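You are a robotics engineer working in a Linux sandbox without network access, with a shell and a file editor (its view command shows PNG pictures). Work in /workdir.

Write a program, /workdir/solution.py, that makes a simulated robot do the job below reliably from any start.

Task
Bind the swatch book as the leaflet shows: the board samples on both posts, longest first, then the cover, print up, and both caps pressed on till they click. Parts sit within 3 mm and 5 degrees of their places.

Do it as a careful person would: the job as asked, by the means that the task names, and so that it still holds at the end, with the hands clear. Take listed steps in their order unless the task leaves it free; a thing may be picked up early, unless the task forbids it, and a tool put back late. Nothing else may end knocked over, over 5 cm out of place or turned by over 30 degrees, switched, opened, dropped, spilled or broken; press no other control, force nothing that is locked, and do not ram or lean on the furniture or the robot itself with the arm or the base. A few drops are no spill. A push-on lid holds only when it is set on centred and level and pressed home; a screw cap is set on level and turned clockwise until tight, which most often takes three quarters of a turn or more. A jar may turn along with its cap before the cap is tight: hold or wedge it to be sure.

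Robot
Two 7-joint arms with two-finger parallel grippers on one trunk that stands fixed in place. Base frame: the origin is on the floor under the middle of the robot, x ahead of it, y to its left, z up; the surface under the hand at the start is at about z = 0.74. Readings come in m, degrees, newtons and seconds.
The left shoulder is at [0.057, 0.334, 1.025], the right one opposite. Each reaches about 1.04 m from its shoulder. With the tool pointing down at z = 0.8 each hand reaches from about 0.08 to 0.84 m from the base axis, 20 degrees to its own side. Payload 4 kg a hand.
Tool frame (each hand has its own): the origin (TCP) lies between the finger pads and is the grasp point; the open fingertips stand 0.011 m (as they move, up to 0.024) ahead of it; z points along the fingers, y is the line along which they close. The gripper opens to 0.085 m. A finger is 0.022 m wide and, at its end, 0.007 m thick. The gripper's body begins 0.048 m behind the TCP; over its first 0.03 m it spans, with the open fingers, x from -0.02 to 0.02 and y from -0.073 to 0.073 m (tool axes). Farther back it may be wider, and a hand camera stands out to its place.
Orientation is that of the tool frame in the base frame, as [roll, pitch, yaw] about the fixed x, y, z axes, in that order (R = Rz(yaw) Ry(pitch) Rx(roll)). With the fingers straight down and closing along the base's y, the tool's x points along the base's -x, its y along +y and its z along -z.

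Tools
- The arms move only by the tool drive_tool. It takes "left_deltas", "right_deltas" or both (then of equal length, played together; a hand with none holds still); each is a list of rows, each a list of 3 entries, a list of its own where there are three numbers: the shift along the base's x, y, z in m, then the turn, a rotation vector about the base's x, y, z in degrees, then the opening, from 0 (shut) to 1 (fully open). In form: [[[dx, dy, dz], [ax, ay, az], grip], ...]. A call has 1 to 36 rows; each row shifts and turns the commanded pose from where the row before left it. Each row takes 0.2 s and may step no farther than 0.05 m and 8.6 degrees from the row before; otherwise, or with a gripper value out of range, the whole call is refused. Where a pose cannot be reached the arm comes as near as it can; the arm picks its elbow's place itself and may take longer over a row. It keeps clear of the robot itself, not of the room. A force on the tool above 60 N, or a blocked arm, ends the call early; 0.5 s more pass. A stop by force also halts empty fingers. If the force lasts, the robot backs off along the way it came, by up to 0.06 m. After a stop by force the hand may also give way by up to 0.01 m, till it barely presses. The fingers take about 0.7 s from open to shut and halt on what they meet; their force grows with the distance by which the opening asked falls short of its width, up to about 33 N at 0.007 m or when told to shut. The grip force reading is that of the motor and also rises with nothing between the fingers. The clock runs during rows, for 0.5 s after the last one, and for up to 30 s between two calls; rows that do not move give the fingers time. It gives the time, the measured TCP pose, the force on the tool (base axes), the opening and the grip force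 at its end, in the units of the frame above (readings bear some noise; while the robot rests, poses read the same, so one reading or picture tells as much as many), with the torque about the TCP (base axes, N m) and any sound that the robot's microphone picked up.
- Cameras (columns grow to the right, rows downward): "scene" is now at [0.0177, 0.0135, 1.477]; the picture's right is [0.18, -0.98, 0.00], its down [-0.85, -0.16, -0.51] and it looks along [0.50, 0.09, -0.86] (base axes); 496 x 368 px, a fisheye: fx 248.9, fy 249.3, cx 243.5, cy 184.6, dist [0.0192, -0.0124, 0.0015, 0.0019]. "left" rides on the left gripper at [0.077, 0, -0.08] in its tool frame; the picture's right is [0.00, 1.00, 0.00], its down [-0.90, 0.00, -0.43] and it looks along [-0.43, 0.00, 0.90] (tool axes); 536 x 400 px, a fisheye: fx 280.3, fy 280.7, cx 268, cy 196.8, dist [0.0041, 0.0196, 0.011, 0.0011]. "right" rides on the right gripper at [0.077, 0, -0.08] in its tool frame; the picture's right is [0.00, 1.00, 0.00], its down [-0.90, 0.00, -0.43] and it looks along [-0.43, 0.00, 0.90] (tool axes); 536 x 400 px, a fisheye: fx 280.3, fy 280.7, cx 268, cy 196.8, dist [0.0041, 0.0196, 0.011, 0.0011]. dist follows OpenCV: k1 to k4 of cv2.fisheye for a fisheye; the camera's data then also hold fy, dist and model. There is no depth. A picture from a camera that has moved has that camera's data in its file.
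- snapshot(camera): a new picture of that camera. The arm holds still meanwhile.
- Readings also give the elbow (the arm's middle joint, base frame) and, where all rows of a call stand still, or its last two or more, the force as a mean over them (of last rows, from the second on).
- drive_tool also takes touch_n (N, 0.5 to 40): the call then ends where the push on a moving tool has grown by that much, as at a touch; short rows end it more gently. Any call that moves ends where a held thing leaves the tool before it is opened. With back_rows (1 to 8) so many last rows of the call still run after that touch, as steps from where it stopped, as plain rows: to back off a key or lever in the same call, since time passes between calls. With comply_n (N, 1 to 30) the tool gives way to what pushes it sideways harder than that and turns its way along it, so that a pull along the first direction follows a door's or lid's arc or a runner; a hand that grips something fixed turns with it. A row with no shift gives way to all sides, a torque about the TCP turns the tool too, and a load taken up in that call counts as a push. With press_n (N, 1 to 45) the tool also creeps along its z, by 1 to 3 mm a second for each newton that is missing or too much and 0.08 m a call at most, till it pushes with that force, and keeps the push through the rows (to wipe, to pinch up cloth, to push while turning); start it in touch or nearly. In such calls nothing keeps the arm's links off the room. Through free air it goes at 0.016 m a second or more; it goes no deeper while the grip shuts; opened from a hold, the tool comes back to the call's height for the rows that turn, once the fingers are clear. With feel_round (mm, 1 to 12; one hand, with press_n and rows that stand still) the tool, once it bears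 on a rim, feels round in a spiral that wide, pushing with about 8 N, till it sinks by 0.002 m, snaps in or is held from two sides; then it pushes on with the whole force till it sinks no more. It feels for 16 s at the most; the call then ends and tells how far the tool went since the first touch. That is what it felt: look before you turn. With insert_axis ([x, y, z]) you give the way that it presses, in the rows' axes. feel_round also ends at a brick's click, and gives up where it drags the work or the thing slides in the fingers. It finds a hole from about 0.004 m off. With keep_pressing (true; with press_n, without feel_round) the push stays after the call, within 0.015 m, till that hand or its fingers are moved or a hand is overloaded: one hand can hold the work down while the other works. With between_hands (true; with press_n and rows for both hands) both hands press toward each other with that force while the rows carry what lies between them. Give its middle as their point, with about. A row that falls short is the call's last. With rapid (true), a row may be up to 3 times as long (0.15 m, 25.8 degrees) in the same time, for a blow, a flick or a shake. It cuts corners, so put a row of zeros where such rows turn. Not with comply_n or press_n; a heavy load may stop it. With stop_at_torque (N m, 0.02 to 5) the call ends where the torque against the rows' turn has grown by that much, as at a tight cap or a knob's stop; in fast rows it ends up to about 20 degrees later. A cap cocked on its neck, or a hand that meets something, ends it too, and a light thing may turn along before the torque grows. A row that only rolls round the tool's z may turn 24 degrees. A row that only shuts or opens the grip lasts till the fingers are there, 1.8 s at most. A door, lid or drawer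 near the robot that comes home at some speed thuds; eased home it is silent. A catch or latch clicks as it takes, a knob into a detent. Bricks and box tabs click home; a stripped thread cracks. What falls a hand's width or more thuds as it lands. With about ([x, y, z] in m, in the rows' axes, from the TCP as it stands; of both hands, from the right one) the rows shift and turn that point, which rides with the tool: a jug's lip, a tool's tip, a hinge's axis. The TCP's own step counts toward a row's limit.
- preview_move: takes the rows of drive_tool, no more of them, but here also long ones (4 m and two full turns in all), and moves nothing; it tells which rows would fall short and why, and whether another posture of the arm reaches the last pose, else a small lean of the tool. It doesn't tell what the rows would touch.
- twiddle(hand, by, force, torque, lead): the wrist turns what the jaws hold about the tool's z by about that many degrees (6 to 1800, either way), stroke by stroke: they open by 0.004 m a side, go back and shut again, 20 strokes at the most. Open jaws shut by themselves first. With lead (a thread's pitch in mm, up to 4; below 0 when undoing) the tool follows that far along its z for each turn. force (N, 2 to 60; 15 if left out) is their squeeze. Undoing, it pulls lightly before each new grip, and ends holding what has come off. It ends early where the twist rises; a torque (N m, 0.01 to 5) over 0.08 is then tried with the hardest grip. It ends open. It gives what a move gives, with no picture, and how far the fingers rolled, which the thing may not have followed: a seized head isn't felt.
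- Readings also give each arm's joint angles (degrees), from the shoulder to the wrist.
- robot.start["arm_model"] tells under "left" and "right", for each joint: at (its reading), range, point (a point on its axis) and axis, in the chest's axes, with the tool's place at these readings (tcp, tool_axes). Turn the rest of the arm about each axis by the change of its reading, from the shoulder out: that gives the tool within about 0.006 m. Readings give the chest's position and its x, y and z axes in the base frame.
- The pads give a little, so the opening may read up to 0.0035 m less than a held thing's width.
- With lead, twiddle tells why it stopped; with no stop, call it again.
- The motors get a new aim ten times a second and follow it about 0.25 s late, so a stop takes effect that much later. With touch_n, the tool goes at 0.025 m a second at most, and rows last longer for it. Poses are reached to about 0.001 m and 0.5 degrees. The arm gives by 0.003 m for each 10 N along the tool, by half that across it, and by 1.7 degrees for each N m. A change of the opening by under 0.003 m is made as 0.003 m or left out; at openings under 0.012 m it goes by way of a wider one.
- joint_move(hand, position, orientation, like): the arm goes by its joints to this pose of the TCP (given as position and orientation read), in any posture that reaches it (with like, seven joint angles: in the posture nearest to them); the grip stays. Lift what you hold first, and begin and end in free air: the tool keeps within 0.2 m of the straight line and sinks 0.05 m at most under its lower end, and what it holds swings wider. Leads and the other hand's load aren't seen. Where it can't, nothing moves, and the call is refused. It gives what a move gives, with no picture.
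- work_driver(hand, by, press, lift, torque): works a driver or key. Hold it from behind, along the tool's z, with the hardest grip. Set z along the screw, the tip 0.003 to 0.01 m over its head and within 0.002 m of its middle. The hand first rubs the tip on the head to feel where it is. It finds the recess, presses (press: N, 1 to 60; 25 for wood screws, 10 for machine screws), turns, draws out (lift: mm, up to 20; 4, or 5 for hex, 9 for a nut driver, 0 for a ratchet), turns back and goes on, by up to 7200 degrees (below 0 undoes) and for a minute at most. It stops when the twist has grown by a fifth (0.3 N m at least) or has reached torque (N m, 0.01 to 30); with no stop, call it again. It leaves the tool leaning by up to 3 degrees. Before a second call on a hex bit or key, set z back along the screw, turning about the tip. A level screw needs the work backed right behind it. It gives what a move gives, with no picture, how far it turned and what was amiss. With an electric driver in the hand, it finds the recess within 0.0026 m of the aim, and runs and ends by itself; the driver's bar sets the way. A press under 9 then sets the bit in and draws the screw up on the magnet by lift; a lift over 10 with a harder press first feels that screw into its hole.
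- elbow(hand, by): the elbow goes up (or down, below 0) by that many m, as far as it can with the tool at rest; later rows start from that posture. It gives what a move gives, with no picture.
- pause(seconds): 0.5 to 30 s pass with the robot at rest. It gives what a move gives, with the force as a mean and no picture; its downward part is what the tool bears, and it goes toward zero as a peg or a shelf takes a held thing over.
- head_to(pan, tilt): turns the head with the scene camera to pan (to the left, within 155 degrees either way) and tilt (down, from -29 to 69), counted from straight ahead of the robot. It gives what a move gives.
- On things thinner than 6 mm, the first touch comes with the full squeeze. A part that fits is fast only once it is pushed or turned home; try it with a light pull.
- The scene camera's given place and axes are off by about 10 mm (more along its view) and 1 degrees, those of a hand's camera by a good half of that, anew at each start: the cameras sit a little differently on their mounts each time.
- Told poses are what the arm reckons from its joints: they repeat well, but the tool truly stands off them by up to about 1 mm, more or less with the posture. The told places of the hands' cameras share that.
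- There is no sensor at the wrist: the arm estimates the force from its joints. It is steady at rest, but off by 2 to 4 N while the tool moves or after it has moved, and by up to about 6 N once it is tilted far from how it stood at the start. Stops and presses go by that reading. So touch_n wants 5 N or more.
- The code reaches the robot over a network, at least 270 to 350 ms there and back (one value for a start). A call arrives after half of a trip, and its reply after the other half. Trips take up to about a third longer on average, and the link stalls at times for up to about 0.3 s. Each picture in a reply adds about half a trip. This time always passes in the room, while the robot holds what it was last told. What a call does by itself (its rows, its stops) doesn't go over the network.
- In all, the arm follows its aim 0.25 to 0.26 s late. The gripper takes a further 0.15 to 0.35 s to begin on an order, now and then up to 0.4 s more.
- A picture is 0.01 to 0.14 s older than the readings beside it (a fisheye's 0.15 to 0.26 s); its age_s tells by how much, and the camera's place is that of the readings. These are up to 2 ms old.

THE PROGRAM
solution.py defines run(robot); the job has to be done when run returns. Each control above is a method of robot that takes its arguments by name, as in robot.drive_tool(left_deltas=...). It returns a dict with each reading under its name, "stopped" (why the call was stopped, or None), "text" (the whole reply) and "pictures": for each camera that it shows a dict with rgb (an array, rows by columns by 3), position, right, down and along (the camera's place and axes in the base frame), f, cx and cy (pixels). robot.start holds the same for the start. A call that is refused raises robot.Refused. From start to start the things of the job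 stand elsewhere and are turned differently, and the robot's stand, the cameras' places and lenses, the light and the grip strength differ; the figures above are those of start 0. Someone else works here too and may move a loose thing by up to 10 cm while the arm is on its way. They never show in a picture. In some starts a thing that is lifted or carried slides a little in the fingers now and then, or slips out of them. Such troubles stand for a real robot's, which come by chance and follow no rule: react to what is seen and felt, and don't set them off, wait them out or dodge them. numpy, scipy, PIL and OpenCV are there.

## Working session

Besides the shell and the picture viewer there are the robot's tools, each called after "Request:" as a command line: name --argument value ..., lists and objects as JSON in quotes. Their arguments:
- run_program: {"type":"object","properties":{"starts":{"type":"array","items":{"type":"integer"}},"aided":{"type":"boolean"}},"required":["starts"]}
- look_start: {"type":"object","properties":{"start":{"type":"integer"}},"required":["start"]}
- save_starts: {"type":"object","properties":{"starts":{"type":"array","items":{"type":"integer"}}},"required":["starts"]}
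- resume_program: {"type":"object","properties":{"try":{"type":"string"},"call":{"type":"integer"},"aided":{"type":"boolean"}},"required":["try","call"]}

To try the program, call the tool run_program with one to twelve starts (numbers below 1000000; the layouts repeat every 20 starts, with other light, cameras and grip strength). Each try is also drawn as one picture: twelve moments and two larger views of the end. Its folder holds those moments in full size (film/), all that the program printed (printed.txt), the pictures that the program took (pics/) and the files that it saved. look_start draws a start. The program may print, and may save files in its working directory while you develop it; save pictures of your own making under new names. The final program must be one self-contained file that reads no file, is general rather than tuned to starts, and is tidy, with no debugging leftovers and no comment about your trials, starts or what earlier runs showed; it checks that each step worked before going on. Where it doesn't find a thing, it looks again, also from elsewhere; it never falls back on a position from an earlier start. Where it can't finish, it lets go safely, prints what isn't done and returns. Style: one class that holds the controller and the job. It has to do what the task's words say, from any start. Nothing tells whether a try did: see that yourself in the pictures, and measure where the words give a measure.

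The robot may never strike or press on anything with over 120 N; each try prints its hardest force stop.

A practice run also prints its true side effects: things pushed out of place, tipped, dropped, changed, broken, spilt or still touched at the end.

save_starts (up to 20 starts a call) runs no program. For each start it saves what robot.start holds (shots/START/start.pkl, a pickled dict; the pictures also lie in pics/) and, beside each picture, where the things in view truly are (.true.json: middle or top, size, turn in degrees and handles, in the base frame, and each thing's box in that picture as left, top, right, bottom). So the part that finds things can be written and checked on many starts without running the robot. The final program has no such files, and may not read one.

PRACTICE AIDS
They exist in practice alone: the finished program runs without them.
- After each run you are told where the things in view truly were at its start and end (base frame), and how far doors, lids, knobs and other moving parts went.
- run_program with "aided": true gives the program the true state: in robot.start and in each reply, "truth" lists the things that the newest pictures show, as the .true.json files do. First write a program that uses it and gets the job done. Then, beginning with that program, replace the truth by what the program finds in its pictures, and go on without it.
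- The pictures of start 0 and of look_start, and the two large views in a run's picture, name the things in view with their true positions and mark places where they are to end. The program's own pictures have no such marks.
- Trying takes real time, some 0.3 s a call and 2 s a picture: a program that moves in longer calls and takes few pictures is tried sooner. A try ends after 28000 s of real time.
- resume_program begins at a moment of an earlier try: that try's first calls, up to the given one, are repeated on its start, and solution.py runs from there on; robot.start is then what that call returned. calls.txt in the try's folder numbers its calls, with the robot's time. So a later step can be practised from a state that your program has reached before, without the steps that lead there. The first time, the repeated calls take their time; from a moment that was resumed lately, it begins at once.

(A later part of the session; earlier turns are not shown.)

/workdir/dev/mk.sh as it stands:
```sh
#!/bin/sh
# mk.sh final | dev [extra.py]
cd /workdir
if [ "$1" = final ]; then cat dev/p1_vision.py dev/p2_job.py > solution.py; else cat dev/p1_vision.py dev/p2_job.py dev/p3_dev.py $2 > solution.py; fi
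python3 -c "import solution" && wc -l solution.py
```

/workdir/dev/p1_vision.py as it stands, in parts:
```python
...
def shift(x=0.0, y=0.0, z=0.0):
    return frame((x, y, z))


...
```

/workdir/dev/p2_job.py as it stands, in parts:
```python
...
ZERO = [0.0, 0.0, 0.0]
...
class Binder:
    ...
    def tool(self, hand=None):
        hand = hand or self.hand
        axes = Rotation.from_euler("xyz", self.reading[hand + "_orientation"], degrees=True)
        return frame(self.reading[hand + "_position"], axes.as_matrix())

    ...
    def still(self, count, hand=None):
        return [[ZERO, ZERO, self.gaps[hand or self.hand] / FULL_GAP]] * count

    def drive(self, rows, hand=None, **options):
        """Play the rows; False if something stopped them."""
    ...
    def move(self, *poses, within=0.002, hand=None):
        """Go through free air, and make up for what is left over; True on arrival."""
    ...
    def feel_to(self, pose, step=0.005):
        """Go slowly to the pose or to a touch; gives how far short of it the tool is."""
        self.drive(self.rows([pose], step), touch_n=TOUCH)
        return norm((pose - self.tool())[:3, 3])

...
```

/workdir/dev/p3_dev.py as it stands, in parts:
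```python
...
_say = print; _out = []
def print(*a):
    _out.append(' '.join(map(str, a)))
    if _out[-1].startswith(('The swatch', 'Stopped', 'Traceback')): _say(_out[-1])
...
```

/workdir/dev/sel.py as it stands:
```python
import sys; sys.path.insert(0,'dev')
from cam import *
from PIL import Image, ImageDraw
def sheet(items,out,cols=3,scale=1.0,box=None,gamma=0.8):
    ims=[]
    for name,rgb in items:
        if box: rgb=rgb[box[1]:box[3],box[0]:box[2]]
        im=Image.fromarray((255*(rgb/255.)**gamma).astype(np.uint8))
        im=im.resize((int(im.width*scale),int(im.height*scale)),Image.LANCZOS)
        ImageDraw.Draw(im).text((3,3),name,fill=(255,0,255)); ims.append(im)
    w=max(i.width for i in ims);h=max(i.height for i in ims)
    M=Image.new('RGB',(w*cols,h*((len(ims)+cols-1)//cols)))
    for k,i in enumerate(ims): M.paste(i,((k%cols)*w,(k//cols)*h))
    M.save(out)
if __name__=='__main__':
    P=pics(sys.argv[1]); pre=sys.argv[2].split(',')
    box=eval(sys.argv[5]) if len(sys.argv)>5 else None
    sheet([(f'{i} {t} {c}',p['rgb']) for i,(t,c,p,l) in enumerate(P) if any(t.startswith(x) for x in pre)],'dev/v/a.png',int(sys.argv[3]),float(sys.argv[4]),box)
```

```bash
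cd /workdir; sed -n 400,810p dev/p2_job.py
```

```text
                return False
            view = self.look()
            self.measure_hold(view)
            if self.confirm_book(view) or doubted:
                return self.move(self.tool_for(self.places[BACK] @ above), within=0.0006) and self.holding()
            doubted = True
        return False

    # ------------------------------------------------------------ boards

    def inspect(self, board):
        """Bring a hand over a board and measure it from close by; gives that view."""
        for _ in range(TRIES):
            if board not in self.places:
                self.seek(board)
            last = self.places[board]
            self.use_nearer(last, to_book=True)
            self.gaps[self.hand] = BOARD_GAP
            top = (last @ face_of(board))[2, 3] + abs(last[2, :2]) @ (board.length, board.width) / 2
            self.travel(self.clear_of_table(level(last, top + 0.05) @ FINGERS_DOWN))
            view = self.look()
            if not self.find(board, view, fallen=True):
                del self.places[board]
            elif close(self.places[board], last, 0.015, 15):
                self.homes.setdefault(board, self.places[board])
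                return view
        raise RuntimeError(f"the {board.name} couldn't be measured")

    def on_battens(self, pose):
        return abs(pose[2, 3] - self.mat_top() - BATTEN_HEIGHT) < 0.002 and lean(pose) < 2

    def board_grips(self, board, pose, boxes):
        """Grips on a board's long edges that leave the fingers room, the best first.

        Each gives the tool pose, its place along the board, and the board's width as it stands
        between the fingers. The best one is square and between the holes.
        """
        roll = np.arcsin(pose[2, 1])
        options = []
        for slant in np.linspace(0, abs(roll), 1 + min(int(abs(roll) / 0.07), 4)):
            width = board.width * np.cos(slant) + board.thickness * np.sin(slant)
            depth = (board.width * np.sin(slant) + board.thickness * np.cos(slant)) / 2
            depth += 0.002 if self.on_battens(pose) else -0.0007
            for x in np.arange(-2, (board.length - board.lead) // 0.0125) * 0.0125:
                tool = (pose @ shift(x, 0, board.thickness / 2) @ turn(x=-np.degrees(slant) * np.sign(roll))
                        @ shift(z=finger_reach(width) - depth) @ FINGERS_DOWN)
                failures = sum(close(tool, grip, 0.015, 8) for grip in self.blocked)
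                if failures < 2 and lean(tool @ FINGERS_DOWN) < 45:
                    options.append((abs(x) + 0.1 * (slant + failures), tool, x, width))
        for _, tool, x, width in sorted(options, key=lambda option: option[0]):
            if self.room(shift(z=0.002) @ tool, width + 0.01, boxes) > 0:
                yield tool, x, width

    def reach_for(self, grip, distance):
        """Bring the fingers along their length to a grip; if something is in the way, note it and withdraw."""
        before = grip @ shift(z=-distance)
        if (self.travel(at_height(before, max(before[2, 3], self.tool()[2, 3])))
                and any(self.feel_to(before, 0.01) < 0.004 for _ in range(2))
                and self.move(before, within=0.001) and self.feel_to(grip, 0.004) < 0.002):
            return True
        self.blocked.append(grip)
        self.withdraw()
        return False

    def pick_board(self, board, view):
        """Take a board by its long edges; True if it is held squarely near the holes.

        A board that can only be taken otherwise is laid back on its battens.
        """
        pose = self.places[board]
        caps = [] if self.on_battens(pose) else self.loose_cap_boxes(view)
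        for grip, x, width in islice(self.board_grips(board, pose, caps), 20):
            if self.reaches(grip @ shift(z=-0.035), grip):
                break
        else:
            self.push_clear(board, caps)
            return False
        self.gaps[self.hand] = width + 0.01
        if not self.reach_for(grip, 0.035):
            return False
        found = fit(board, pose, [self.look()], 0.006, rise=0.002, tilt=2)
        if width > 0.04 and (found.edges < 0.75 or not close(found.pose, pose, 0.004, 4)):
            self.withdraw()
            return False
        rest = level(self.homes[board], self.mat_top() + BATTEN_HEIGHT) @ shift(x, 0, finger_reach(width) - 0.002) @ FINGERS_DOWN
        self.set_gap(width - SQUEEZE)
        if width < 0.045 and self.gap() < width - SQUEEZE / 2:
            # A steep board has stood up between the fingers: pinch its faces, and lean it face up when it is set down.
            self.set_gap(0)
            rest = rest @ turn(x=20 * np.sign(pose[2, 1]))
        if self.take(board, found.pose, rest) and lean(grip @ FINGERS_DOWN) > 2:
            above = shift(z=0.05) @ self.tool()
            self.move(above, pointing(above[:3, 3], yaw_of(above)))
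        if self.holding() and (x > 0.03 or width != board.width):
            self.put_back()
        return self.holding()

    def push_clear(self, board, boxes):
        """Push a board that leaves the fingers no room along its length, till they have room at one of its ends."""
        pose = self.places[board]
        flat = level(pose @ face_of(board), self.mat_top() + 0.001)
        for distance, end in product(np.arange(0.01, 0.13, 0.01), (1, -1)):
            way = -end * flat[:3, 0]
            if next(self.board_grips(board, frame(distance * way) @ pose, boxes), None):
                for y in (0, 0.008, -0.008, 0.016, -0.016, 0.024, -0.024):
                    start = flat @ shift(end * (board.length / 2 + 0.016), y, finger_reach(0)) @ FINGERS_DOWN
                    path = [frame(along * way) @ start for along in np.linspace(0, distance + 0.009, 5)]
                    if (not any(close(start, grip, 0.005) for grip in self.blocked)
                            and min(self.room(shift(z=0.002) @ tool, 0, boxes) for tool in path) > 0):
                        self.set_gap(0)
                        if self.reach_for(start, 0.035):
                            self.feel_to(path[-1])
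                            self.withdraw()
                        return
        raise RuntimeError(f"the {board.name} lies where the fingers can't take it")

    def on_posts(self, pose):
        """Whether both holes of a board at this pose are round the posts."""
        holes = apply(inv(self.places[BACK]) @ pose, [(post, 0, 0) for post in POSTS])
        return norm(holes[:, :2] - [(post, 0) for post in POSTS], axis=1).max() < 0.0035 and holes[:, 2].max() < POST_TOP - 0.004

    def thread(self, board):
        """Lower the held board over the posts, and let go with the fingertips just above the stack."""
        for x, y in AIMS:
            if not self.line_up(shift(x, y, POST_TOP + 0.002)):
                break
            seated = self.tool_for(self.seat(board))
            stack_top = self.seat(board)[2, 3]
            self.feel_to(at_height(self.tool(), seated[2, 3] + max(0.0008, stack_top + 0.0015 - lowest_tip(seated, board.width))))
            if not self.holding():
                return
            if self.measure_hold(self.look()) and self.on_posts(self.tool() @ self.held.pose):
                self.release()
                self.places[board] = self.seat(board)
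                return
            self.lift()
        if self.holding():
            self.put_back()

    def tamp(self, board):
        """Push a board that hangs on the posts down between them."""
        self.set_gap(0)
        down = self.seat(board) @ shift(z=board.thickness + finger_reach(0) + 0.0005) @ FINGERS_DOWN
        if self.move(self.clear_of_table(down)):
            self.feel_to(down)
        self.lift()

    def bind(self, board):
        self.blocked, tamps = [], 0
        for _ in range(2 * TRIES):
            if BACK not in self.places:
                self.seek(BACK)
            view = self.inspect(board)
            pose = self.places[board]
            self.confirm_book(view, pose, board)
            if self.on_posts(pose) and pose[2, 3] < self.seat(board)[2, 3] + 0.0025 and lean(pose) < 3:
                self.bound.append(board)
                return
            if self.on_posts(pose) and tamps < 2:
                self.tamp(board)
                tamps += 1
            elif self.pick_board(board, view):
                self.thread(board)
                tamps = 0
        raise RuntimeError(f"the {board.name} wouldn't go onto the posts")

    # ------------------------------------------------------------ caps

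    def spots_on_book(self, view):
        """Where caps may lie on the book's cover or on the steps of its samples."""
        camera = eye(view)
        for spot in cap_spots(view, self.cap_seat(0)[:3, 3], 0.2, self.cap_boxes()):
            for board in reversed(self.bound):
                top = self.seat(board)[2, 3] + board.thickness
                place = camera + (spot - camera) * (top + CAP.thickness / 2 - camera[2]) / (spot - camera)[2]
                if self.floor(place) > top - 0.001:
                    yield place
                    break

    def caps_in(self, view, agreement=0.85):
        """The places of the loose caps in a view, the nearest first."""
        blockers = self.book_boxes()
        middle = at_height(self.mat, self.mat_top() + CAP.thickness / 2)[:3, 3]
        places = []
        for spot in (*cap_spots(view, middle, 0.55, blockers), *self.spots_on_book(view)):
            if distance_to(leaflet_box(self.mat @ shift(y=0.05)), [spot]) > 0 and unit(eye(view) - spot)[2] > 0.55:
                found = fit_cap(spot, [view], blockers)
                if found.edges > agreement and found.seen > 0.6:
                    places.append(found.pose[:3, 3])
        return sorted(places, key=lambda place: norm(place - self.tool()[:3, 3]))

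    def loose_cap_boxes(self, view):
        return [(frame(place), np.full(3, -0.01), np.full(3, 0.01)) for place in self.caps_in(view)]

    def settle_cap(self, found, views):
        """Sharpen the fit of a cap that stands or lies squarely, by the height at which it must then be."""
        pose, tilt = found.pose, lean(found.pose)
        square = 90 * round(tilt / 90)
        height = self.floor(pose[:3, 3]) + cap_depth(square)
        if abs(tilt - square) > 10 or abs(pose[2, 3] - height) > 0.005:
            return pose
        axis = unit(np.cross([0, 0, 1], pose[:3, 2]))
        rest = at_height(about(pose[:3, 3], turn(*axis * (square - tilt))) @ pose, height)
        again = fit(CAP, rest, views, 0.003, rise=0.0002, tilt=5 if square == 90 else 1, blockers=self.book_boxes())
        return again.pose if again.miss < found.miss + 0.15 else pose

    def inspect_cap(self, place):
        """Measure the cap at about this place from two sides; gives its pose and the first view, or None."""
        self.use_nearer(frame(place), to_book=True)
        self.gaps[self.hand] = CAP_GAP
        for _ in range(3):
            x, y, _ = apply(inv(self.mat), place)
            views = []
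            for along, across in ((0.085, -0.075 * np.sign(y)), (0.0, 0.0)):
                position = apply(self.mat, (x + along, min(y + across, 0.14), TRAVEL_RISE))
                self.travel(pointing(position, WORKING_YAW))
                views.append(self.look())
            places = self.caps_in(views[1], 0.6) or self.caps_in(views[0], 0.75)
            if not places:
                return None
            last, place = place, min(places, key=lambda other: norm(other - place))
            found = fit_cap(place, views, self.book_boxes())
            raised = found.pose[2, 3] - self.floor(found.pose[:3, 3])
            if norm((place - last)[:2]) < 0.03 and found.edges > 0.75 and 0 < raised < 0.022:
                return self.settle_cap(found, views), views[0]
        return None

    def seek_cap(self):
        last = self.places.pop(CAP, None)
        result = None if last is None else self.inspect_cap(last[:3, 3])
        if result:
            return result
        for agreement in (0.85, 0.7):
            for view in self.views_of_mat():
                for place in self.caps_in(view, agreement):
                    result = self.inspect_cap(place)
                    if result:
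                        return result
        raise RuntimeError("a cap is nowhere to be seen")

    def cap_grips(self, cap, others):
        """Tool poses that take a cap, those with room first, and of them those that best bring it upright."""
        options = []
        for yaw in range(5, 360, 5):
            across = abs(pointing(ZERO, yaw)[:3, 1] @ cap[:3, 2])
            if 0.1 < across < 0.98 or lean(cap) % 174 < 6 and yaw % 15:
                continue
            for pitch in range(-30, 61, 5 if 6 < lean(cap) < 60 else 15):
                tool = pointing(cap[:3, 3], yaw, pitch)
                askew = lean(FINGERS_DOWN @ inv(tool) @ cap)
                left = self.best_pitch(inv(tool) @ cap)[1]
                cost = 20 * (askew > 8) + max(left - 12, 0) + 0.15 * abs(pitch) + 0.02 * abs(yaw - WORKING_YAW) + askew / 10
                cost += 8 * sum(close(tool, grip, 0.03, 35) for grip in self.blocked)
                for offset in (0, 0.004, -0.004):
                    options.append((cost + 2 * bool(offset), tool @ shift(offset, 0, 0.004 - finger_reach(CAP.width))))
        ranked = []
        for cost, tool in sorted(options, key=lambda option: option[0]):
            room = self.room(tool, CAP_GAP, others)
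            if room > 0:
                yield tool
            elif room > -0.003:
                ranked.append((-room, tool))
        yield from (tool for _, tool in sorted(ranked, key=lambda option: option[0]))

    @staticmethod
    def best_pitch(hold):
        """The tool's pitch at which a cap so held is set down upright or else on its side, and how far it then leans."""
        leans = {pitch: lean(pointing(ZERO, 0, pitch) @ hold) for pitch in range(-30, 61, 5)}
        pitch = min(leans, key=leans.get)
        if leans[pitch] > 30:
            pitch = min(leans, key=lambda pitch: abs(leans[pitch] - 90) + abs(pitch) / 100)
        return pitch, leans[pitch]

    def pick_cap(self, cap, view):
        others = [box for box in self.loose_cap_boxes(view) if not close(box[0], cap, 0.012)]
        for grip in islice(self.cap_grips(cap, others), 40):
            before = grip @ shift(z=-0.025)
            if self.reaches(self.clear_of_table(before), before, grip):
                break
        else:
            raise RuntimeError("a cap lies where the fingers can't take it")
        if not self.reach_for(grip, 0.025):
            return False
        self.set_gap(0)
        return self.take(CAP, cap, self.tool())

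    def turn_cap(self, view):
        """Set the held cap down on a bare spot, as much nearer to upright as the wrist allows."""
        self.measure_hold(self.look())
        pitch, tilt = self.best_pitch(self.held.pose)
        yaws = (WORKING_YAW,) if abs(pitch) < 20 else (180 - 90 * SIDES[self.hand] * np.sign(pitch), 180, WORKING_YAW)
        spots = [spot for spot in bare_spots(view, self.mat) if stretch(self.hand, frame(spot)) < REACH - 0.1]
        spots.sort(key=lambda spot: abs(apply(inv(self.mat), spot)[1] + 0.06) + 0.3 * norm(spot - eye(view)))
        for yaw in yaws:
            previews = 0
            for spot in spots[::3]:
                tool = pointing(ZERO, yaw, pitch)
                tool = frame(spot + [0, 0, cap_depth(tilt) + 0.0005] - apply(tool, self.held.pose[:3, 3])) @ tool
                tool = shift(z=max(0, self.mat_top() + 0.002 - lowest_tip(tool, CAP_GAP))) @ tool
                if previews > 5 or self.room(shift(z=0.002) @ tool, CAP_GAP) < 0:
                    continue
                previews += 1
                over = self.clear_of_table(tool)
                way = frame(over[:3, 3], self.tool()[:3, :3]), over, shift(z=0.025) @ tool
                if self.reaches(*way, tool):
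                    if self.move(*way) and self.holding():
                        self.feel_to(tool, 0.003)
                        self.release()
                    elif self.holding():
                        self.put_back()
                    return
        self.put_back()

    def set_cap(self, post):
        """Set the held cap onto a post and let go; True if the post went into it."""
        for _ in range(3):
            if not self.line_up(shift(post, 0, POST_TOP + CAP.thickness / 2 + 0.003)):
                break
            self.clicked = False
            home = at_height(self.tool(), self.tool_for(self.cap_seat(post))[2, 3])
            self.feel_to(home, 0.002)
            if self.holding() and self.tool()[2, 3] > home[2, 3] + 0.005:
                self.drive(self.still(5), press_n=10, feel_round=4)
            if not self.holding():
                return False
            if self.tool()[2, 3] < home[2, 3] + 0.005:
                self.release()
                return True
            self.lift()
        if self.holding():
            self.put_back()
        return False

    def cap_on(self, post):
        """Look whether a cap sits on this post."""
        for _ in range(TRIES):
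            last = self.places[BACK]
            self.travel(at_height(last @ shift(post + 0.01) @ FINGERS_DOWN, self.table() + TRAVEL_RISE + 0.01))
            view = self.look()
            if not self.find(BACK, view):
                self.seek(BACK)
            elif close(self.places[BACK], last, 0.015, 10):
                self.confirm_book(view)
                found = fit(CAP, self.cap_seat(post), [view], 0.003, rise=0.002, tilt=3)
                return found.edges > 0.6 and close(found.pose, self.cap_seat(post), 0.005, 10)
        raise RuntimeError("the book couldn't be measured")

    def press_cap(self, post):
        """Press the cap home with the shut fingertips, harder each time, till it clicks."""
        self.set_gap(0)
        on_top = self.cap_seat(post) @ shift(z=CAP.thickness / 2 + finger_reach(0)) @ FINGERS_DOWN
        self.move(shift(z=0.006) @ on_top, within=0.001)
        self.feel_to(shift(z=-0.004) @ on_top, 0.002)
        for force in (25, 45):
            if not self.clicked:
                self.drive(self.still(6), press_n=force)
        self.move(shift(z=0.02) @ on_top)
        self.set_gap(CAP_GAP)

    def fit_cap_on(self, post):
        for _ in range(2 * TRIES):
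            cap, view = self.seek_cap()
            self.places[CAP] = cap
            if not self.pick_cap(cap, view):
                continue
            if lean(FINGERS_DOWN @ self.held.pose) > 8:
                self.turn_cap(view)
                continue
            self.set_cap(post)
            if self.cap_on(post):
                self.places.pop(CAP, None)
                self.capped.append(post)
                break
        else:
            raise RuntimeError("a cap wouldn't go onto its post")
        for _ in range(3):
            if not self.clicked:
                self.press_cap(post)
            if self.cap_on(post) and self.clicked:
                return
        raise RuntimeError("a cap didn't click home")

    # ------------------------------------------------------------ the whole

    def work(self):
        steps = [(f"the {board.name} on the posts", self.bind, board) for board in BOARDS]
        steps += [(f"the {name} cap pressed home", self.fit_cap_on, post) for name, post in zip(("first", "second"), POSTS[::-1])]
        try:
            self.get_ready()
            self.survey()
            for hand in reversed(SIDES):
                self.calibrate_camera(hand)
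            self.homes = dict(self.places)
            while steps:
                _, step, subject = steps[0]
                step(subject)
                steps.pop(0)
            print("The swatch book is bound.")
        except (RuntimeError, self.robot.Refused) as trouble:
            print(f"Stopped: {trouble}. Not done: {', '.join(step[0] for step in steps)}.")
            if self.held:
                self.put_back()
        if self.hand:
            self.travel(resting(self.hand))


def run(robot):
    Binder(robot).work()
```

```bash
cd /workdir; cat dev/p3_dev.py dev/inj.py dev/tf.py dev/lg.py dev/drops.py; ls runs
```

```text
# ======== development wrapper (not part of the final program)
import pickle, time, functools, traceback
np.set_printoptions(precision=1, suppress=True, linewidth=220)
_say = print; _out = []
def print(*a):
    _out.append(' '.join(map(str, a)))
    if _out[-1].startswith(('The swatch', 'Stopped', 'Traceback')): _say(_out[-1])
def _p(pose):
    return f"{np.round(pose[:3,3]*1e3,1).tolist()} h{heading(pose):.1f} l{lean(pose):.1f}"
class Proxy:
    def __init__(s, robot):
        s.r = robot; s.start = robot.start; s.Refused = robot.Refused; s.log = [('start', {}, robot.start)]; s.t = 0; s.b = None
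    def hook(s, name, kw, plain): return plain(**kw)
    def __getattr__(s, name):
        def call(**kw):
            return s.hook(name, kw, plain)
        def plain(**kw):
            try: out = getattr(s.r, name)(**kw)
            except s.Refused as e:
                print(f'  #{len(s.log)} {name} REFUSED {e}'); s.log.append((name, kw, str(e))); raise
            s.log.append((name, kw, out)); s.t = out.get('time', s.t)
            extra = [x[:170] for x in out.get('text', '').split('\n') if x and not x.startswith(('left_', 'right_', 'time', 'chest', 'head', 'left joints', 'right joints', 'taken', 'stops so far'))]
            if name in ('drive_tool', 'joint_move'):
                h = kw.get('hand') or ('left' if 'left_deltas' in kw else 'right')
                opts = {k: v for k, v in kw.items() if not k.endswith('deltas') and name == 'drive_tool'}
                print(f"  #{len(s.log)-1} t{s.t} {h[0]} {np.array(out[h+'_position'])*1e3} {np.array(out[h+'_orientation'])} F{np.array(out[h+'_wrist_force'])} gap {out[h+'_finger_gap']*1e3:.1f} J{[round(a) for a in out[h+'_joint angles']]}", opts or '', extra or '')
            else: print(f"  #{len(s.log)-1} {name}", kw if name != 'preview_move' else '', extra or '')
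            return out
        return call
def _show(a):
    if isinstance(a, Part): return a.name
    if isinstance(a, np.ndarray) and a.shape == (4, 4): return _p(a)
    if isinstance(a, np.ndarray): return str(a * 1e3)
    if isinstance(a, SimpleNamespace): return f"{_p(a.pose)} e{a.edges:.2f} r{a.rims:.2f} s{a.seen:.2f} m{a.miss:.2f}" if hasattr(a, 'miss') else 'view'
    if isinstance(a, (tuple, list)): return '(' + ', '.join(map(_show, a)) + ')'
    return str(a)
def _trace(name, enter=False):
    f = getattr(Binder, name)
    def g(self, *a, **k):
        if enter: print(f'> {name} {_show(a)}')
        r = f(self, *a, **k)
        x = ''
        if name == 'measure_hold' and self.held: x = _p(FINGERS_DOWN @ self.held.pose)
        if name in ('confirm_book', 'line_up'): x = _p(self.places[BACK])
        if name in ('measure_table', 'calibrate_camera', 'survey'): x = _p(self.mat)
        print(f'< {name} {_show(a)} = {_show(r)} {x}')
        return r
    setattr(Binder, name, g)
for _n in 'find confirm_book measure_hold measure_table survey pick_board line_up on_posts caps_in inspect_cap pick_cap set_cap cap_on'.split(): _trace(_n)
for _n in 'push_clear bind seek put_back tamp turn_cap press_cap fit_cap_on calibrate_camera'.split(): _trace(_n, True)
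_cal = calibrate
def calibrate(S):
    e, ok = _cal(S); print(f'< calibrate n{len(S)} t{e[:3]*1e3} r{np.round(np.degrees(e[3:6]),2).tolist()} ok{ok:.3f}'); return e, ok
def run(robot):
    p = Proxy(robot)
    b = p.b = Binder(p)
    try: main(b)
    except Exception: print(traceback.format_exc())
    finally: pickle.dump((b.errors, b.mat), open('cal.pkl', 'wb')); pickle.dump(p.log, open('log.pkl', 'wb')); open('debug.txt', 'w').write('\n'.join(_out) + '\n')
def main(b): b.work()
# injected drops: each part is let go once or twice somewhere on its way
_rng = np.random.default_rng(int(abs(np.sum(np.array([0.0]))) + 1))
_state = dict(held=None, at=None, count={})
DROP_PARTS = None
def _hook(s, name, kw, plain):
    b = s.b
    if name != 'drive_tool' or not b.held or BACK not in b.places or b.gap() > b.held.part.width + 0.004: return plain(**kw)
    part = b.held.part; key = (part.name, len(b.capped))
    if _state['held'] is not b.held:
        _state['held'] = b.held; _state['at'] = None
        if _state['count'].get(key, 0) < 1 and (DROP_PARTS is None or part in DROP_PARTS):
            # distance of the tool from the posts at which it lets go
            _state['at'] = _rng.uniform(0.002, 0.07) if _rng.random() < 0.7 else _rng.uniform(0.07, 0.2)
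    k = [k for k in kw if k.endswith('deltas')][0]
    if _state['at'] is None or len(kw) > 1: return plain(**kw)
    p = b.tool()[:3, 3].copy(); target = b.places[BACK][:2, 3] if part is not CAP else b.cap_seat(POSTS[::-1][len(b.capped)])[:2, 3]
    rows = []
    for row in kw[k]:
        for f in np.linspace(0.05, 1, 20):
            q = p + f * np.array(row[0])
            if norm(q[:2] - target) < _state['at'] and q[2] > b.table() + 0.075:
                rows.append([(f * np.array(row[0])).tolist(), (f * np.array(row[1])).tolist(), row[2]])
                rows += [[ZERO, ZERO, row[2]]] * 2 + [[ZERO, ZERO, (b.gap() + 0.012) / FULL_GAP]] * 3
                print(f'!! DROP {part.name} at {_state["at"]*1e3:.0f}')
                _state['at'] = None; _state['count'][key] = _state['count'].get(key, 0) + 1
                plain(**{k: rows[:36]})
                out = dict(plain(**{k: [[ZERO, ZERO, row[2]]]})); out['stopped'] = 'injected'
                return out
        rows.append(row); p += row[0]
    return plain(**kw)
Proxy.hook = _hook
def main(b):
    global _rng
    _rng = np.random.default_rng(int(b.robot.start['pictures']['scene']['rgb'].sum()) + SEED)
    b.work()
SEED = 0
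import sys,time,pickle; sys.path.insert(0,'dev'); sys.path.insert(0,'.')
import numpy as np, lg
from p1_vision import *
np.set_printoptions(precision=1,suppress=True,linewidth=200)
KEY={'honeycomb':0,'double':1,'foam':2,'red':3,'grey':4,'gold':5}
def part_of(t):
    n=t['name']
    if n=='swatch book cover': return COVER
    if n=='swatch book back': return BACK
    return SAMPLES[KEY[n.split()[0]]] if n.split()[0] in KEY else None
def views(run):
    errors,mat=pickle.load(open(f'runs/{run}/cal.pkl','rb'))
    for i,cam,p,last,r in lg.shots(run):
        v=make_view(p,errors[cam])
        if cam!='scene':
            v.tool=frame(last[cam+'_position'],Rotation.from_euler('xyz',last[cam+'_orientation'],degrees=True).as_matrix()); v.gap=last[cam+'_finger_gap']
            v.blockers=gripper_boxes(v.tool,v.gap)
        yield i,cam,v,{part_of(t):t for t in r.get('truth',[]) if part_of(t)},mat
def desc(part,f):
    if not f: return 'None'
    c=apply(f.pose,(part.length/2-part.lead,0,part.thickness/2))
    return f'{c*1e3} h{heading(f.pose):.0f} l{lean(f.pose):.1f} roll{np.degrees(np.arcsin(f.pose[2,1])):.0f} e{f.edges:.2f} r{f.rims:.2f} s{f.seen:.2f} m{f.miss:.2f}'
if __name__=='__main__':
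    run=sys.argv[1]; a,b=map(int,sys.argv[2].split('-')); part=BOARDS[int(sys.argv[3])]
    for i,cam,v,T,mat in views(run):
        if a<=i<=b:
            t0=time.time(); f=search_askew(part,v,at_height(mat,mat[2,3]+0.008)[:3,3],0.48,[leaflet_box(mat@shift(y=0.02))])
            t=T.get(part); print(i,cam,desc(part,f),f'{time.time()-t0:.1f}s',t and (t['centre'],t['yaw'],t['tilt']))
import sys,pickle; sys.path.insert(0,'dev')
from sel import sheet
def log(run): 
    import glob
    return pickle.load(open(glob.glob(f'runs/{run}*/log.pkl')[0] if not glob.glob(f'runs/{run}/log.pkl') else f'runs/{run}/log.pkl','rb'))
def shots(run):
    out=[];last=None
    for i,(n,kw,r) in enumerate(log(run)):
        if isinstance(r,dict) and 'left_position' in r: last=r
        if n=='snapshot': out.append((i,kw['camera'],r['pictures'][kw['camera']],last,r))
    return out
if __name__=='__main__':
    a,b=map(int,sys.argv[2].split('-')); box=eval(sys.argv[5]) if len(sys.argv)>5 else None
    sheet([(f'#{i} {c}',p['rgb']) for i,c,p,l,r in shots(sys.argv[1]) if a<=i<=b],'dev/v/a.png',int(sys.argv[3]),float(sys.argv[4]),box)
import sys,re,glob,os; sys.path.insert(0,'dev')
import numpy as np, lg
for d in sorted(glob.glob('runs/*')):
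    run=os.path.basename(d)
    if not any(run.startswith(a) for a in sys.argv[1:]): continue
    L=lg.log(run); n=0; lines=open(d+'/debug.txt').read().split('\n'); out=[]
    for k,l in enumerate(lines):
        if l.startswith('  #'): n=int(l.split()[0][1:])
        if l.startswith('!! DROP') and 'cap' not in l:
            key=l.split()[2]
            for i in range(n+1,len(L)):
                if L[i][0]=='snapshot':
                    T=[t for t in L[i][2]['truth'] if key in t['name']]; B=[t for t in L[i][2]['truth'] if 'back' in t['name']]
                    if T and B: out.append(f"{key[:4]}@{l.split()[-1]}#{i}: off{(T[0]['centre'][0]-B[0]['centre'][0])*1e3:.0f} z{T[0]['centre'][2]*1e3:.0f} t{T[0]['tilt']}"); break
    print(run[4:],' | '.join(out))
002_start0
003_start0
004_start0
005_start0
006_start10
006_start11
006_start6
007_start14
007_start2
007_start6
008_start1
008_start11
008_start6
009_start22
009_start23
009_start24
009_start25
009_start27
009_start28
009_start29
009_start30
010_start25
010_start29
010_start32
010_start33
010_start34
010_start35
010_start36
010_start37
010_start38
010_start39
010_start40
010_start46
011_start41
011_start42
011_start43
011_start44
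012_start41
012_start42
012_start43
012_start44
013_start41
013_start42
013_start43
013_start44
```

```bash
cd /workdir; for d in runs/009_* runs/010_* runs/013_*; do echo -n "$d "; grep "< measure_table" $d/debug.txt | sed -E 's/.*\[([^]]*)\].*/\1/' | awk -F, '{printf "%s ", $3}'; echo; done; grep -B8 "< measure_table" runs/013_start43/debug.txt | sed -E 's/ J\[[^]]*\]//' | cut -c1-330
```

```text
runs/009_start22  739.7  739.9 
runs/009_start23  739.9  740.0 
runs/009_start24  739.6  739.8 
runs/009_start25  739.7  739.8 
runs/009_start27  739.6  739.6 
runs/009_start28  739.7  740.0 
runs/009_start29  739.9  739.7 
runs/009_start30  739.8  739.7 
runs/010_start25  739.8  739.8 
runs/010_start29  739.9  739.9 
runs/010_start32  739.6  740.0 
runs/010_start33  739.6  739.6 
runs/010_start34  739.8  739.7 
runs/010_start35  739.6  739.8 
runs/010_start36  739.1  739.7 
runs/010_start37  739.8  739.8 
runs/010_start38  739.6  740.0 
runs/010_start39  739.8  739.8 
runs/010_start40  739.4  739.8 
runs/010_start46  739.6  739.5 
runs/013_start41  739.6  739.8 
runs/013_start42  739.5  739.8 
runs/013_start43  740.2  737.5 
runs/013_start44  739.7  739.4 
  #12 t41.6 r [ 499.2 -228.8  941.6] [179.9   5.  -90. ] F[0.2 2.3 0.9] gap 85.0  
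  #13 snapshot {'camera': 'right'} 
  #14 t48.0 r [ 496.7 -135.3  936.8] [179.8  10.   89.9] F[0.7 2.5 1.3] gap 85.0  
  #15 snapshot {'camera': 'right'} 
  #16 t50.8 r [466.6 -75.5 839.6] [-179.9   -0.2   89.9] F[0.5 2.9 0.7] gap 0.0  
  #17 t54.0 r [466.8 -75.7 784.8] [179.9   0.3  89.9] F[-1.6  2.4  3.6] gap 0.0 {'touch_n': 6} 
  #18 t58.5 r [467.4 -75.3 772.4] [179.9   0.3  89.9] F[-1.9  2.6  2.6] gap 0.0 {'touch_n': 6} ["stopped in row 18 (right hand): the force on the tool changed by as much as was asked; the commanded pose now lies on the row's line, as far along as the tool got"]
  #19 t60.0 r [466.6 -75.5 839.7] [179.9   0.3  89.9] F[-1.7  2.9  2.1] gap 0.0  
< measure_table (view) = None [498.0, 10.0, 740.2] h-90.0 l0.0
--
  #28 t83.8 l [499.4 160.7 940.5] [179.6   4.9 -90.2] F[1.  1.2 0.8] gap 85.0  
  #29 snapshot {'camera': 'left'} 
  #30 t90.2 l [499.8 254.2 936.4] [179.9  10.1  90.4] F[ 2.1 -0.1  0.1] gap 85.0  
  #31 snapshot {'camera': 'left'} 
  #32 t92.5 l [545.9 330.7 839.3] [-179.8   -0.4   90.1] F[2.4 0.6 1.5] gap 0.0  
  #33 t95.7 l [545.2 329.3 784.6] [-179.9    0.1   90.6] F[1.3 1.8 1.1] gap 0.0 {'touch_n': 6} 
  #34 t100.4 l [545.8 329.3 769.7] [-179.9    0.1   90.6] F[0.4 0.7 1.8] gap 0.0 {'touch_n': 6} ["stopped in row 19 (left hand): the force on the tool changed by as much as was asked; the commanded pose now lies on the row's line, as far along as the tool got"]
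  #35 t101.8 l [545.7 328.8 840.5] [180.    0.1  90.6] F[1.6 1.8 2.4] gap 0.0  
< measure_table (view) = None [498.4, -0.4, 737.5] h-90.3 l0.0
```

```bash
cd /workdir; for d in runs/010_* runs/013_*; do echo "$d "; grep -B2 "< measure_table" $d/debug.txt | grep "stopped in row" | sed -E 's/ J\[[^]]*\]//; s/ hand.*//; s/gap.*stopped//' | cut -c1-130; done; python3 - <<'E'
import sys; sys.path.insert(0,'dev'); import lg
L=lg.log('013_start43')
print(L[34][2]['text']); print(L[34][1])
print(L[18][2]['text'])
E
```

```text
runs/010_start25 
  #18 t59.2 r [ 491.4 -144.   772. ] [180.    0.1  90.4] F[-0.3 -1.3  0.3]  in row 15 (right
  #33 t106.7 l [541.5 230.1 772. ] [-180.     0.1   89.8] F[-1.1 -1.9  1.1]  in row 16 (left
runs/010_start29 
  #18 t59.3 r [484.6 -52.8 772.1] [-180.    -0.2   89.9] F[ 0.4 -0.5  2. ]  in row 16 (right
  #33 t102.1 l [513.1 149.5 772.1] [179.9  -0.1  89.8] F[-0.8 -0.4  1.8]  in row 16 (left
runs/010_start32 
  #18 t53.6 r [431.2  34.  771.8] [180.    0.   90.2] F[ 0.6 -0.7  0.8]  in row 17 (right
  #33 t102.1 l [405.2 249.4 772.2] [180.    0.2  90.2] F[-0.5 -0.7  1.5]  in row 16 (left
runs/010_start33 
  #18 t58.8 r [ 398.7 -127.8  771.8] [179.7   0.   90.2] F[-0.9 -1.4  0. ]  in row 17 (right
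  #33 t103.4 l [434.2  83.2 771.8] [180.   -0.1  89.8] F[2.  0.2 0.3]  in row 16 (left
runs/010_start34 
  #18 t66.0 r [ 371.9 -168.7  772. ] [-179.8   -0.2   89.9] F[ 0.1 -0.9  0.7]  in row 14 (right
  #33 t107.7 l [397.8  35.6 771.9] [-179.9    0.    90.2] F[ 1.3 -0.6  1. ]  in row 17 (left
runs/010_start35 
  #18 t56.1 r [478.6 -68.4 771.8] [-180.    -0.1   89.9] F[-0.8 -0.1  0.2]  in row 17 (right
  #33 t101.2 l [528.3 148.6 772. ] [179.8   0.1  90.1] F[-0.6 -0.8  0.7]  in row 17 (left
runs/010_start36 
  #18 t53.2 r [383.1 -24.2 771.3] [-179.9   -0.2   90.4] F[-0.3 -0.6  2.2]  in row 17 (right
  #33 t97.5 l [397.1 200.5 771.9] [179.8   0.   90.2] F[0.  2.  1.2]  in row 15 (left
runs/010_start37 
  #18 t57.9 r [483.3 -49.9 772. ] [-179.8   -0.2   90.2] F[ 0.9 -0.6  2.4]  in row 18 (right
  #33 t99.6 l [542.9 150.6 772. ] [-179.9    0.    90.2] F[ 0.1 -0.4  1.3]  in row 17 (left
runs/010_start38 
  #18 t59.3 r [436.4 -77.3 771.8] [179.9  -0.1  90.3] F[ 0.1 -0.3  1.2]  in row 17 (right
  #33 t101.8 l [492.9 151.1 772.2] [-180.     0.1   90.2] F[-1.8 -0.9 -1.9]  in row 17 (left
runs/010_start39 
  #18 t57.7 r [ 383.2 -150.7  772. ] [179.9  -0.1  90.6] F[ 1.8 -0.8  2.3]  in row 15 (right
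  #34 t99.9 l [386.9  36.9 772. ] [-179.8    0.1   90.1] F[-1.6  0.6  0.2]  in row 15 (left
runs/010_start40 
  #18 t58.4 r [ 478.6 -101.4  771.6] [-179.7   -0.2   90.4] F[0.4 1.3 2.8]  in row 17 (right
  #33 t104.0 l [487.  135.7 772. ] [-179.9    0.1   90. ] F[ 0.2 -0.1  2.1]  in row 16 (left
runs/010_start46 
  #18 t53.1 r [428.   33.4 771.8] [-179.9   -0.2   90.1] F[0.1 0.3 1.5]  in row 17 (right
  #33 t90.5 l [477.8 251.8 771.7] [-179.7    0.2   89.6] F[-1.1 -0.8  1.7]  in row 17 (left
runs/013_start41 
  #18 t57.2 r [374.3 -61.5 771.8] [-179.8   -0.1   90.2] F[-0.3 -0.2  0.6]  in row 15 (right
  #33 t104.7 l [386.4 136.1 772. ] [-179.9   -0.1   89.7] F[0.2 1.  0.8]  in row 14 (left
runs/013_start42 
  #18 t56.1 r [476.  -75.  771.7] [-179.9    0.    89.8] F[0.3 1.  1.7]  in row 16 (right
  #33 t94.8 l [496.3 150.7 772. ] [179.9   0.   89.9] F[-0.5 -1.3  0.2]  in row 16 (left
runs/013_start43 
  #18 t58.5 r [467.4 -75.3 772.4] [179.9   0.3  89.9] F[-1.9  2.6  2.6]  in row 18 (right
  #34 t100.4 l [545.8 329.3 769.7] [-179.9    0.1   90.6] F[0.4 0.7 1.8]  in row 19 (left
runs/013_start44 
  #18 t57.9 r [480.2 -55.6 771.9] [-180.    -0.2   90.2] F[ 0.3 -1.   0.2]  in row 18 (right
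  #33 t99.1 l [496.6 135.5 771.6] [180.    0.3  89.6] F[-0.3  1.2  1.4]  in row 16 (left
time: 100.4
left_position: [0.5458, 0.3293, 0.7697]
left_orientation: [-179.9, 0.1, 90.6]
left_wrist_force: [0.4, 0.7, 1.8]
left_wrist_torque: [-0.16, 0.12, 0.15]
left_finger_gap: 0.0
left_gripper_force: 30.8
left_joint angles: [10.6, 44.7, 16.8, 98.4, -18.7, 39.7, -74.4]
left_elbow: [0.353, 0.2812, 1.323]
right_position: [0.3994, -0.4199, 1.0194]
right_orientation: [-179.9, -0.1, 89.8]
right_wrist_force: [0.3, 1.8, 0.8]
right_wrist_torque: [-0.44, -0.13, -0.32]
right_finger_gap: 0.0
right_gripper_force: 34.4
right_joint angles: [-9.8, 7.8, 6.1, 103.2, -0.9, 69.2, 106.0]
right_elbow: [0.1159, -0.3452, 1.442]
left joints allow a turn about the tool's z of: [320.0, -140.0]
chest position: [-0.0002, -0.0, 1.0248]
chest axes: [[1.0, 0.0, 0.0], [0.0, 1.0, 0.0], [0.0, 0.0, 1.0]]
head pan, tilt: [28.2, 68.8]
stopped in row 19 (left hand): the force on the tool changed by as much as was asked; the commanded pose now lies on the row's line, as far along as the tool got
{'left_deltas': [[[1.7584139763715534e-05, 1.2513788553270011e-05, -0.0009679999999999689], [0.00404140891007432, -0.003958155860819076, -0.007295041737316707], 0.0], [[1.758413976360451e-05, 1.2513788553270011e-05, -0.0009680000000000799], [0.004040905156204326, -0.00395867014482462, -0.007295041737316639], 0.0], [[1.7584139763715534e-05, 1.2513788553270011e-05, -0.0009679999999999689], [0.004040401336889848, -0.003959184364717475, -0.007295041737266007], 0.0], [[1.758413976360451e-05, 1.2513788553270011e-05, -0.0009679999999999689], [0.0040398974521390005, -0.0039596985204893185, -0.007295041737265891], 0.0], [[1.7584139763715534e-05, 1.2513788553270011e-05, -0.0009679999999999689], [0.004039393501959966, -0.003960212612131856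, -0.007295041737316684], 0.0], [[1.758413976360451e-05, 1.2513788553270011e-05, -0.0009680000000000799], [0.0040388894863608825, -0.003960726639636734, -0.00729504173731662], 0.0], [[1.7584139763715534e-05, 1.2513788553270011e-05, -0.0009679999999999689], [0.0040383854053499466, -0.003961240602995636, -0.00729504173726577], 0.0], [[1.758413976360451e-05, 1.2513788553270011e-05, -0.0009679999999999689], [0.004037881258935304, -0.003961754502200205, -0.007295041737316739], 0.0], [[1.7584139763715534e-05, 1.2513788553270011e-05, -0.0009680000000000799], [0.0040373770471251015, -0.003962268337242168, -0.007295041737316861], 0.0], [[1.7584139763715534e-05, 1.2513788553270011e-05, -0.0009679999999999689], [0.0040368727699275735, -0.003962782108113188, -0.007295041737316606], 0.0], [[1.758413976360451e-05, 1.2513788553270011e-05, -0.0009679999999999689], [0.0040363684273507965, -0.003963295814804916, -0.0072950417372659535], 0.0], [[1.7584139763715534e-05, 1.2513788553270011e-05, -0.0009679999999999689], [0.004035864019403, -0.0039638094573090634, -0.0072950417373167705], 0.0], [[1.758413976360451e-05, 1.25137885532145e-05, -0.0009680000000000799], [0.004035359546092327, -0.003964323035617309, -0.00729504173731668], 0.0], [[1.7584139763715534e-05, 1.2513788553270011e-05, -0.0009679999999999689], [0.004034855007426983, -0.003964836549721339, -0.007295041737316741], 0.0], [[1.758413976360451e-05, 1.2513788553270011e-05, -0.0009679999999999689], [0.004034350403415031, -0.003965349999612796, -0.00729504173726585], 0.0], [[1.7584139763715534e-05, 1.2513788553270011e-05, -0.0009679999999999689], [0.004033845734064843, -0.003965863385283416, -0.007295041737316746], 0.0], [[1.7584139763715534e-05, 1.2513788553270011e-05, -0.0009680000000000799], [0.0040333409993844, -0.0039663767067248615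, -0.0072950417373166], 0.0], [[1.758413976360451e-05, 1.2513788553270011e-05, -0.0009679999999999689], [0.004032836199381931, -0.003966889963928805, -0.007295041737316835], 0.0], [[1.7584139763715534e-05, 1.2513788553270011e-05, -0.0009679999999999689], [0.004032331334065672, -0.003967403156886971, -0.0072950417372657245], 0.0], [[1.758413976360451e-05, 1.2513788553270011e-05, -0.0009680000000000799], [0.00403182640344377, -0.003967916285591017, -0.007295041737265753], 0.0], [[1.7584139763715534e-05, 1.2513788553270011e-05, -0.0009679999999999689], [0.004031321407524323, -0.003968429350032618, -0.007295041737316872], 0.0], [[1.758413976360451e-05, 1.2513788553270011e-05, -0.0009679999999999689], [0.004030816346315662, -0.003968942350203548, -0.007295041737316692], 0.0], [[1.7584139763715534e-05, 1.2513788553270011e-05, -0.0009679999999999689], [0.004030311219825839, -0.003969455286095377, -0.007295041737265854], 0.0], [[1.758413976360451e-05, 1.2513788553270011e-05, -0.0009680000000000799], [0.004029806028063067, -0.003969968157699896, -0.007295041737316634], 0.0], [[1.7584139763715534e-05, 1.2513788553270011e-05, -0.0009679999999999689], [0.004029300771035551, -0.003970480965008753, -0.007295041737316805], 0.0]], 'touch_n': 6}
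time: 58.5
left_position: [0.4, 0.4202, 1.02]
left_orientation: [180.0, 0.0, 89.9]
left_wrist_force: [1.9, 0.8, 1.2]
left_wrist_torque: [-0.1, 0.34, 0.08]
left_finger_gap: 0.085
left_gripper_force: 0.0
left_joint angles: [9.6, 8.0, 28.4, 103.7, -4.0, 69.3, -69.9]
left_elbow: [0.1209, 0.326, 1.4409]
right_position: [0.4674, -0.0753, 0.7724]
right_orientation: [179.9, 0.3, 89.9]
right_wrist_force: [-1.9, 2.6, 2.6]
right_wrist_torque: [-0.51, -0.32, -0.15]
right_finger_gap: 0.0
right_gripper_force: 34.4
right_joint angles: [32.0, 43.4, -0.1, 99.0, 0.6, 37.7, 57.3]
right_elbow: [0.3079, -0.1819, 1.3311]
right joints allow a turn about the tool's z of: [290.0, -170.0]
chest position: [-0.0002, -0.0, 1.0248]
chest axes: [[1.0, 0.0, 0.0], [0.0, 1.0, 0.0], [0.0, 0.0, 1.0]]
head pan, tilt: [28.2, 68.8]
stopped in row 18 (right hand): the force on the tool changed by as much as was asked; the commanded pose now lies on the row's line, as far along as the tool got
```

```bash
cd /workdir; python3 dev/lg.py 013_start43 31-31 1 2
```

```text
(no output)
```

View /workdir/dev/v/a.png

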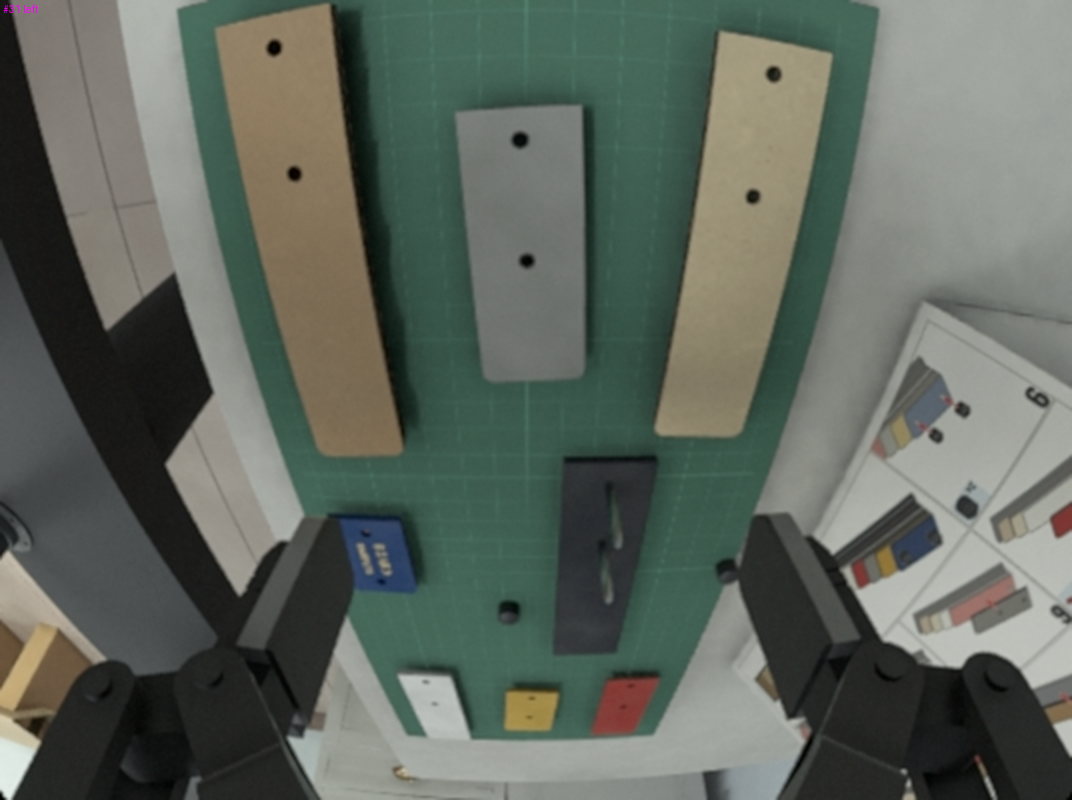

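```bash
cd /workdir; head -40 runs/013_start43/calls.txt | cut -c1-100 | tail -12; cat > dev/x2.py <<'E'
def main(b):
    b.hand='left'; b.gaps['left']=0
    def show(tag):
        r=b.reading; _say(tag, np.array(r['left_position'])*1e3, r['left_wrist_force'], r['left_finger_gap'])
    b.drive(b.still(3)); show('rest')
    for k in range(9):
        b.drive([[[0,0,0.0007],ZERO,0]]+b.still(3)); show('up')
    for k in range(12):
        b.drive([[[0,0,-0.0007],ZERO,0]]+b.still(3)); show('down')
    for k in range(3):
        b.move(shift(z=0.008)@b.tool())
        b.feel_to(shift(z=-0.015)@b.tool(),0.001); show('touch')
E
sh dev/mk.sh dev dev/x2.py
```

```text
29 84.1 s snapshot
30 90.2 s drive_tool
31 90.5 s snapshot
32 92.5 s drive_tool
33 95.7 s drive_tool
34 100.4 s drive_tool
35 101.8 s drive_tool
36 107.6 s drive_tool
37 108.0 s snapshot
38 109.9 s preview_move
39 111.1 s drive_tool
40 113.1 s drive_tool
1517 solution.py
```

Request:
resume_program --try "013_start43" --call 34

```text
start 43: the program ran to its end; ended at 153 s after 29 calls; force stops 0; side effects: sw board is still touched; picture: runs/014_start43/film.png
truly, at the start (base frame, m): honeycomb board sample middle [0.397, 0.25, 0.761], turned -88.0 degrees; double wall board sample middle [0.597, 0.25, 0.759], turned -92.0 degrees; foam board sample middle [0.397, -0.25, 0.758], turned -89.0 degrees; red flute board sample middle [0.597, -0.25, 0.758], turned -91.0 degrees; grey chip board sample middle [0.497, 0.25, 0.758], turned -87.0 degrees; gold foil board sample middle [0.497, -0.25, 0.758], turned -93.0 degrees; swatch book cover middle [0.387, 0.03, 0.758], turned -90.0 degrees; post cap middle [0.481, -0.046, 0.755], turned 36.0 degrees; post cap middle [0.65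, 0.001, 0.755], turned 21.0 degrees; swatch book back middle [0.547, 0.0, 0.777], turned -90.0 degrees; swatch work board middle [0.497, 0.0, 0.748], turned -90.0 degrees; swatch book leaflet middle [0.815, 0.015, 0.873], turned -93.0 degrees
truly, at the end (base frame, m): honeycomb board sample middle [0.397, 0.25, 0.761], turned -88.0 degrees; double wall board sample middle [0.597, 0.25, 0.759], turned -92.0 degrees; foam board sample middle [0.397, -0.25, 0.758], turned -89.0 degrees; red flute board sample middle [0.597, -0.25, 0.758], turned -91.0 degrees; grey chip board sample middle [0.497, 0.25, 0.758], turned -87.0 degrees; gold foil board sample middle [0.497, -0.25, 0.758], turned -93.0 degrees; swatch book cover middle [0.387, 0.03, 0.758], turned -90.0 degrees; post cap middle [0.481, -0.046, 0.755], turned 36.0 degrees; post cap middle [0.65, 0.001, 0.755], turned 21.0 degrees; swatch book back middle [0.547, 0.0, 0.777], turned -90.0 degrees; swatch work board middle [0.497, 0.0, 0.748], turned -90.0 degrees; yellow t-shirt middle [0.552, 0.709, 0.77], its own corners (two of the hem, then the upper outer ends) [[0.521, 0.696, 0.751], [0.546, 0.692, 0.741], [0.611, 0.624, 0.741], [0.528, 0.809, 0.742]], the middle of its top edge [0.597, 0.726, 0.742], 22% lying open; swatch book leaflet middle [0.815, 0.015, 0.873], turned -93.0 degrees
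rest [545.9 329.2 769.7] [0.5, 0.7, 1.1] 0.0
up [545.9 329.2 769.7] [0.5, 0.7, 1.1] 0.0
up [545.7 329.2 771.3] [2.3, 0.7, 1.5] 0.0
up [545.6 329.  772.1] [2.0, 0.0, 1.7] 0.0
up [545.6 329.  772. ] [2.0, 0.0, 1.7] 0.0
up [545.6 329.1 773.3] [2.0, -0.2, 1.1] 0.0
up [545.6 328.9 774.1] [1.9, 0.3, 0.5] 0.0
up [545.6 328.9 774.1] [1.9, 0.3, 0.5] 0.0
up [545.6 329.1 775.3] [1.1, 0.6, 0.1] 0.0
up [545.8 329.2 776.3] [1.8, 0.3, 0.7] 0.0
down [545.6 329.4 775.3] [1.2, 1.3, 1.5] 0.0
down [545.6 329.4 775.3] [1.3, 1.3, 1.4] 0.0
down [545.7 329.2 774.1] [1.6, 1.4, 0.5] 0.0
down [545.6 329.  773.4] [2.1, 0.9, 0.5] 0.0
down [545.5 329.1 772.1] [1.6, -0.3, 1.6] 0.0
down [545.6 329.1 772.2] [1.6, -0.3, 1.7] 0.0
down [545.4 329.1 771.4] [0.9, 1.0, 1.3] 0.0
down [545.7 329.  770.2] [0.4, 1.5, 1.2] 0.0
down [545.7 329.  770.2] [0.5, 1.4, 1.2] 0.0
down [545.9 329.  769.9] [2.4, 1.9, 3.3] 0.0
down [545.9 329.  769.9] [2.0, 1.9, 4.2] 0.0
down [546.  329.  769.9] [1.5, 1.9, 6.2] 0.0
touch [546.7 328.9 769.7] [0.5, 0.6, 1.2] 0.0
touch [546.6 328.7 770. ] [0.8, 1.5, 1.8] 0.0
touch [546.9 328.8 769.9] [1.0, 1.6, 0.7] 0.0
```

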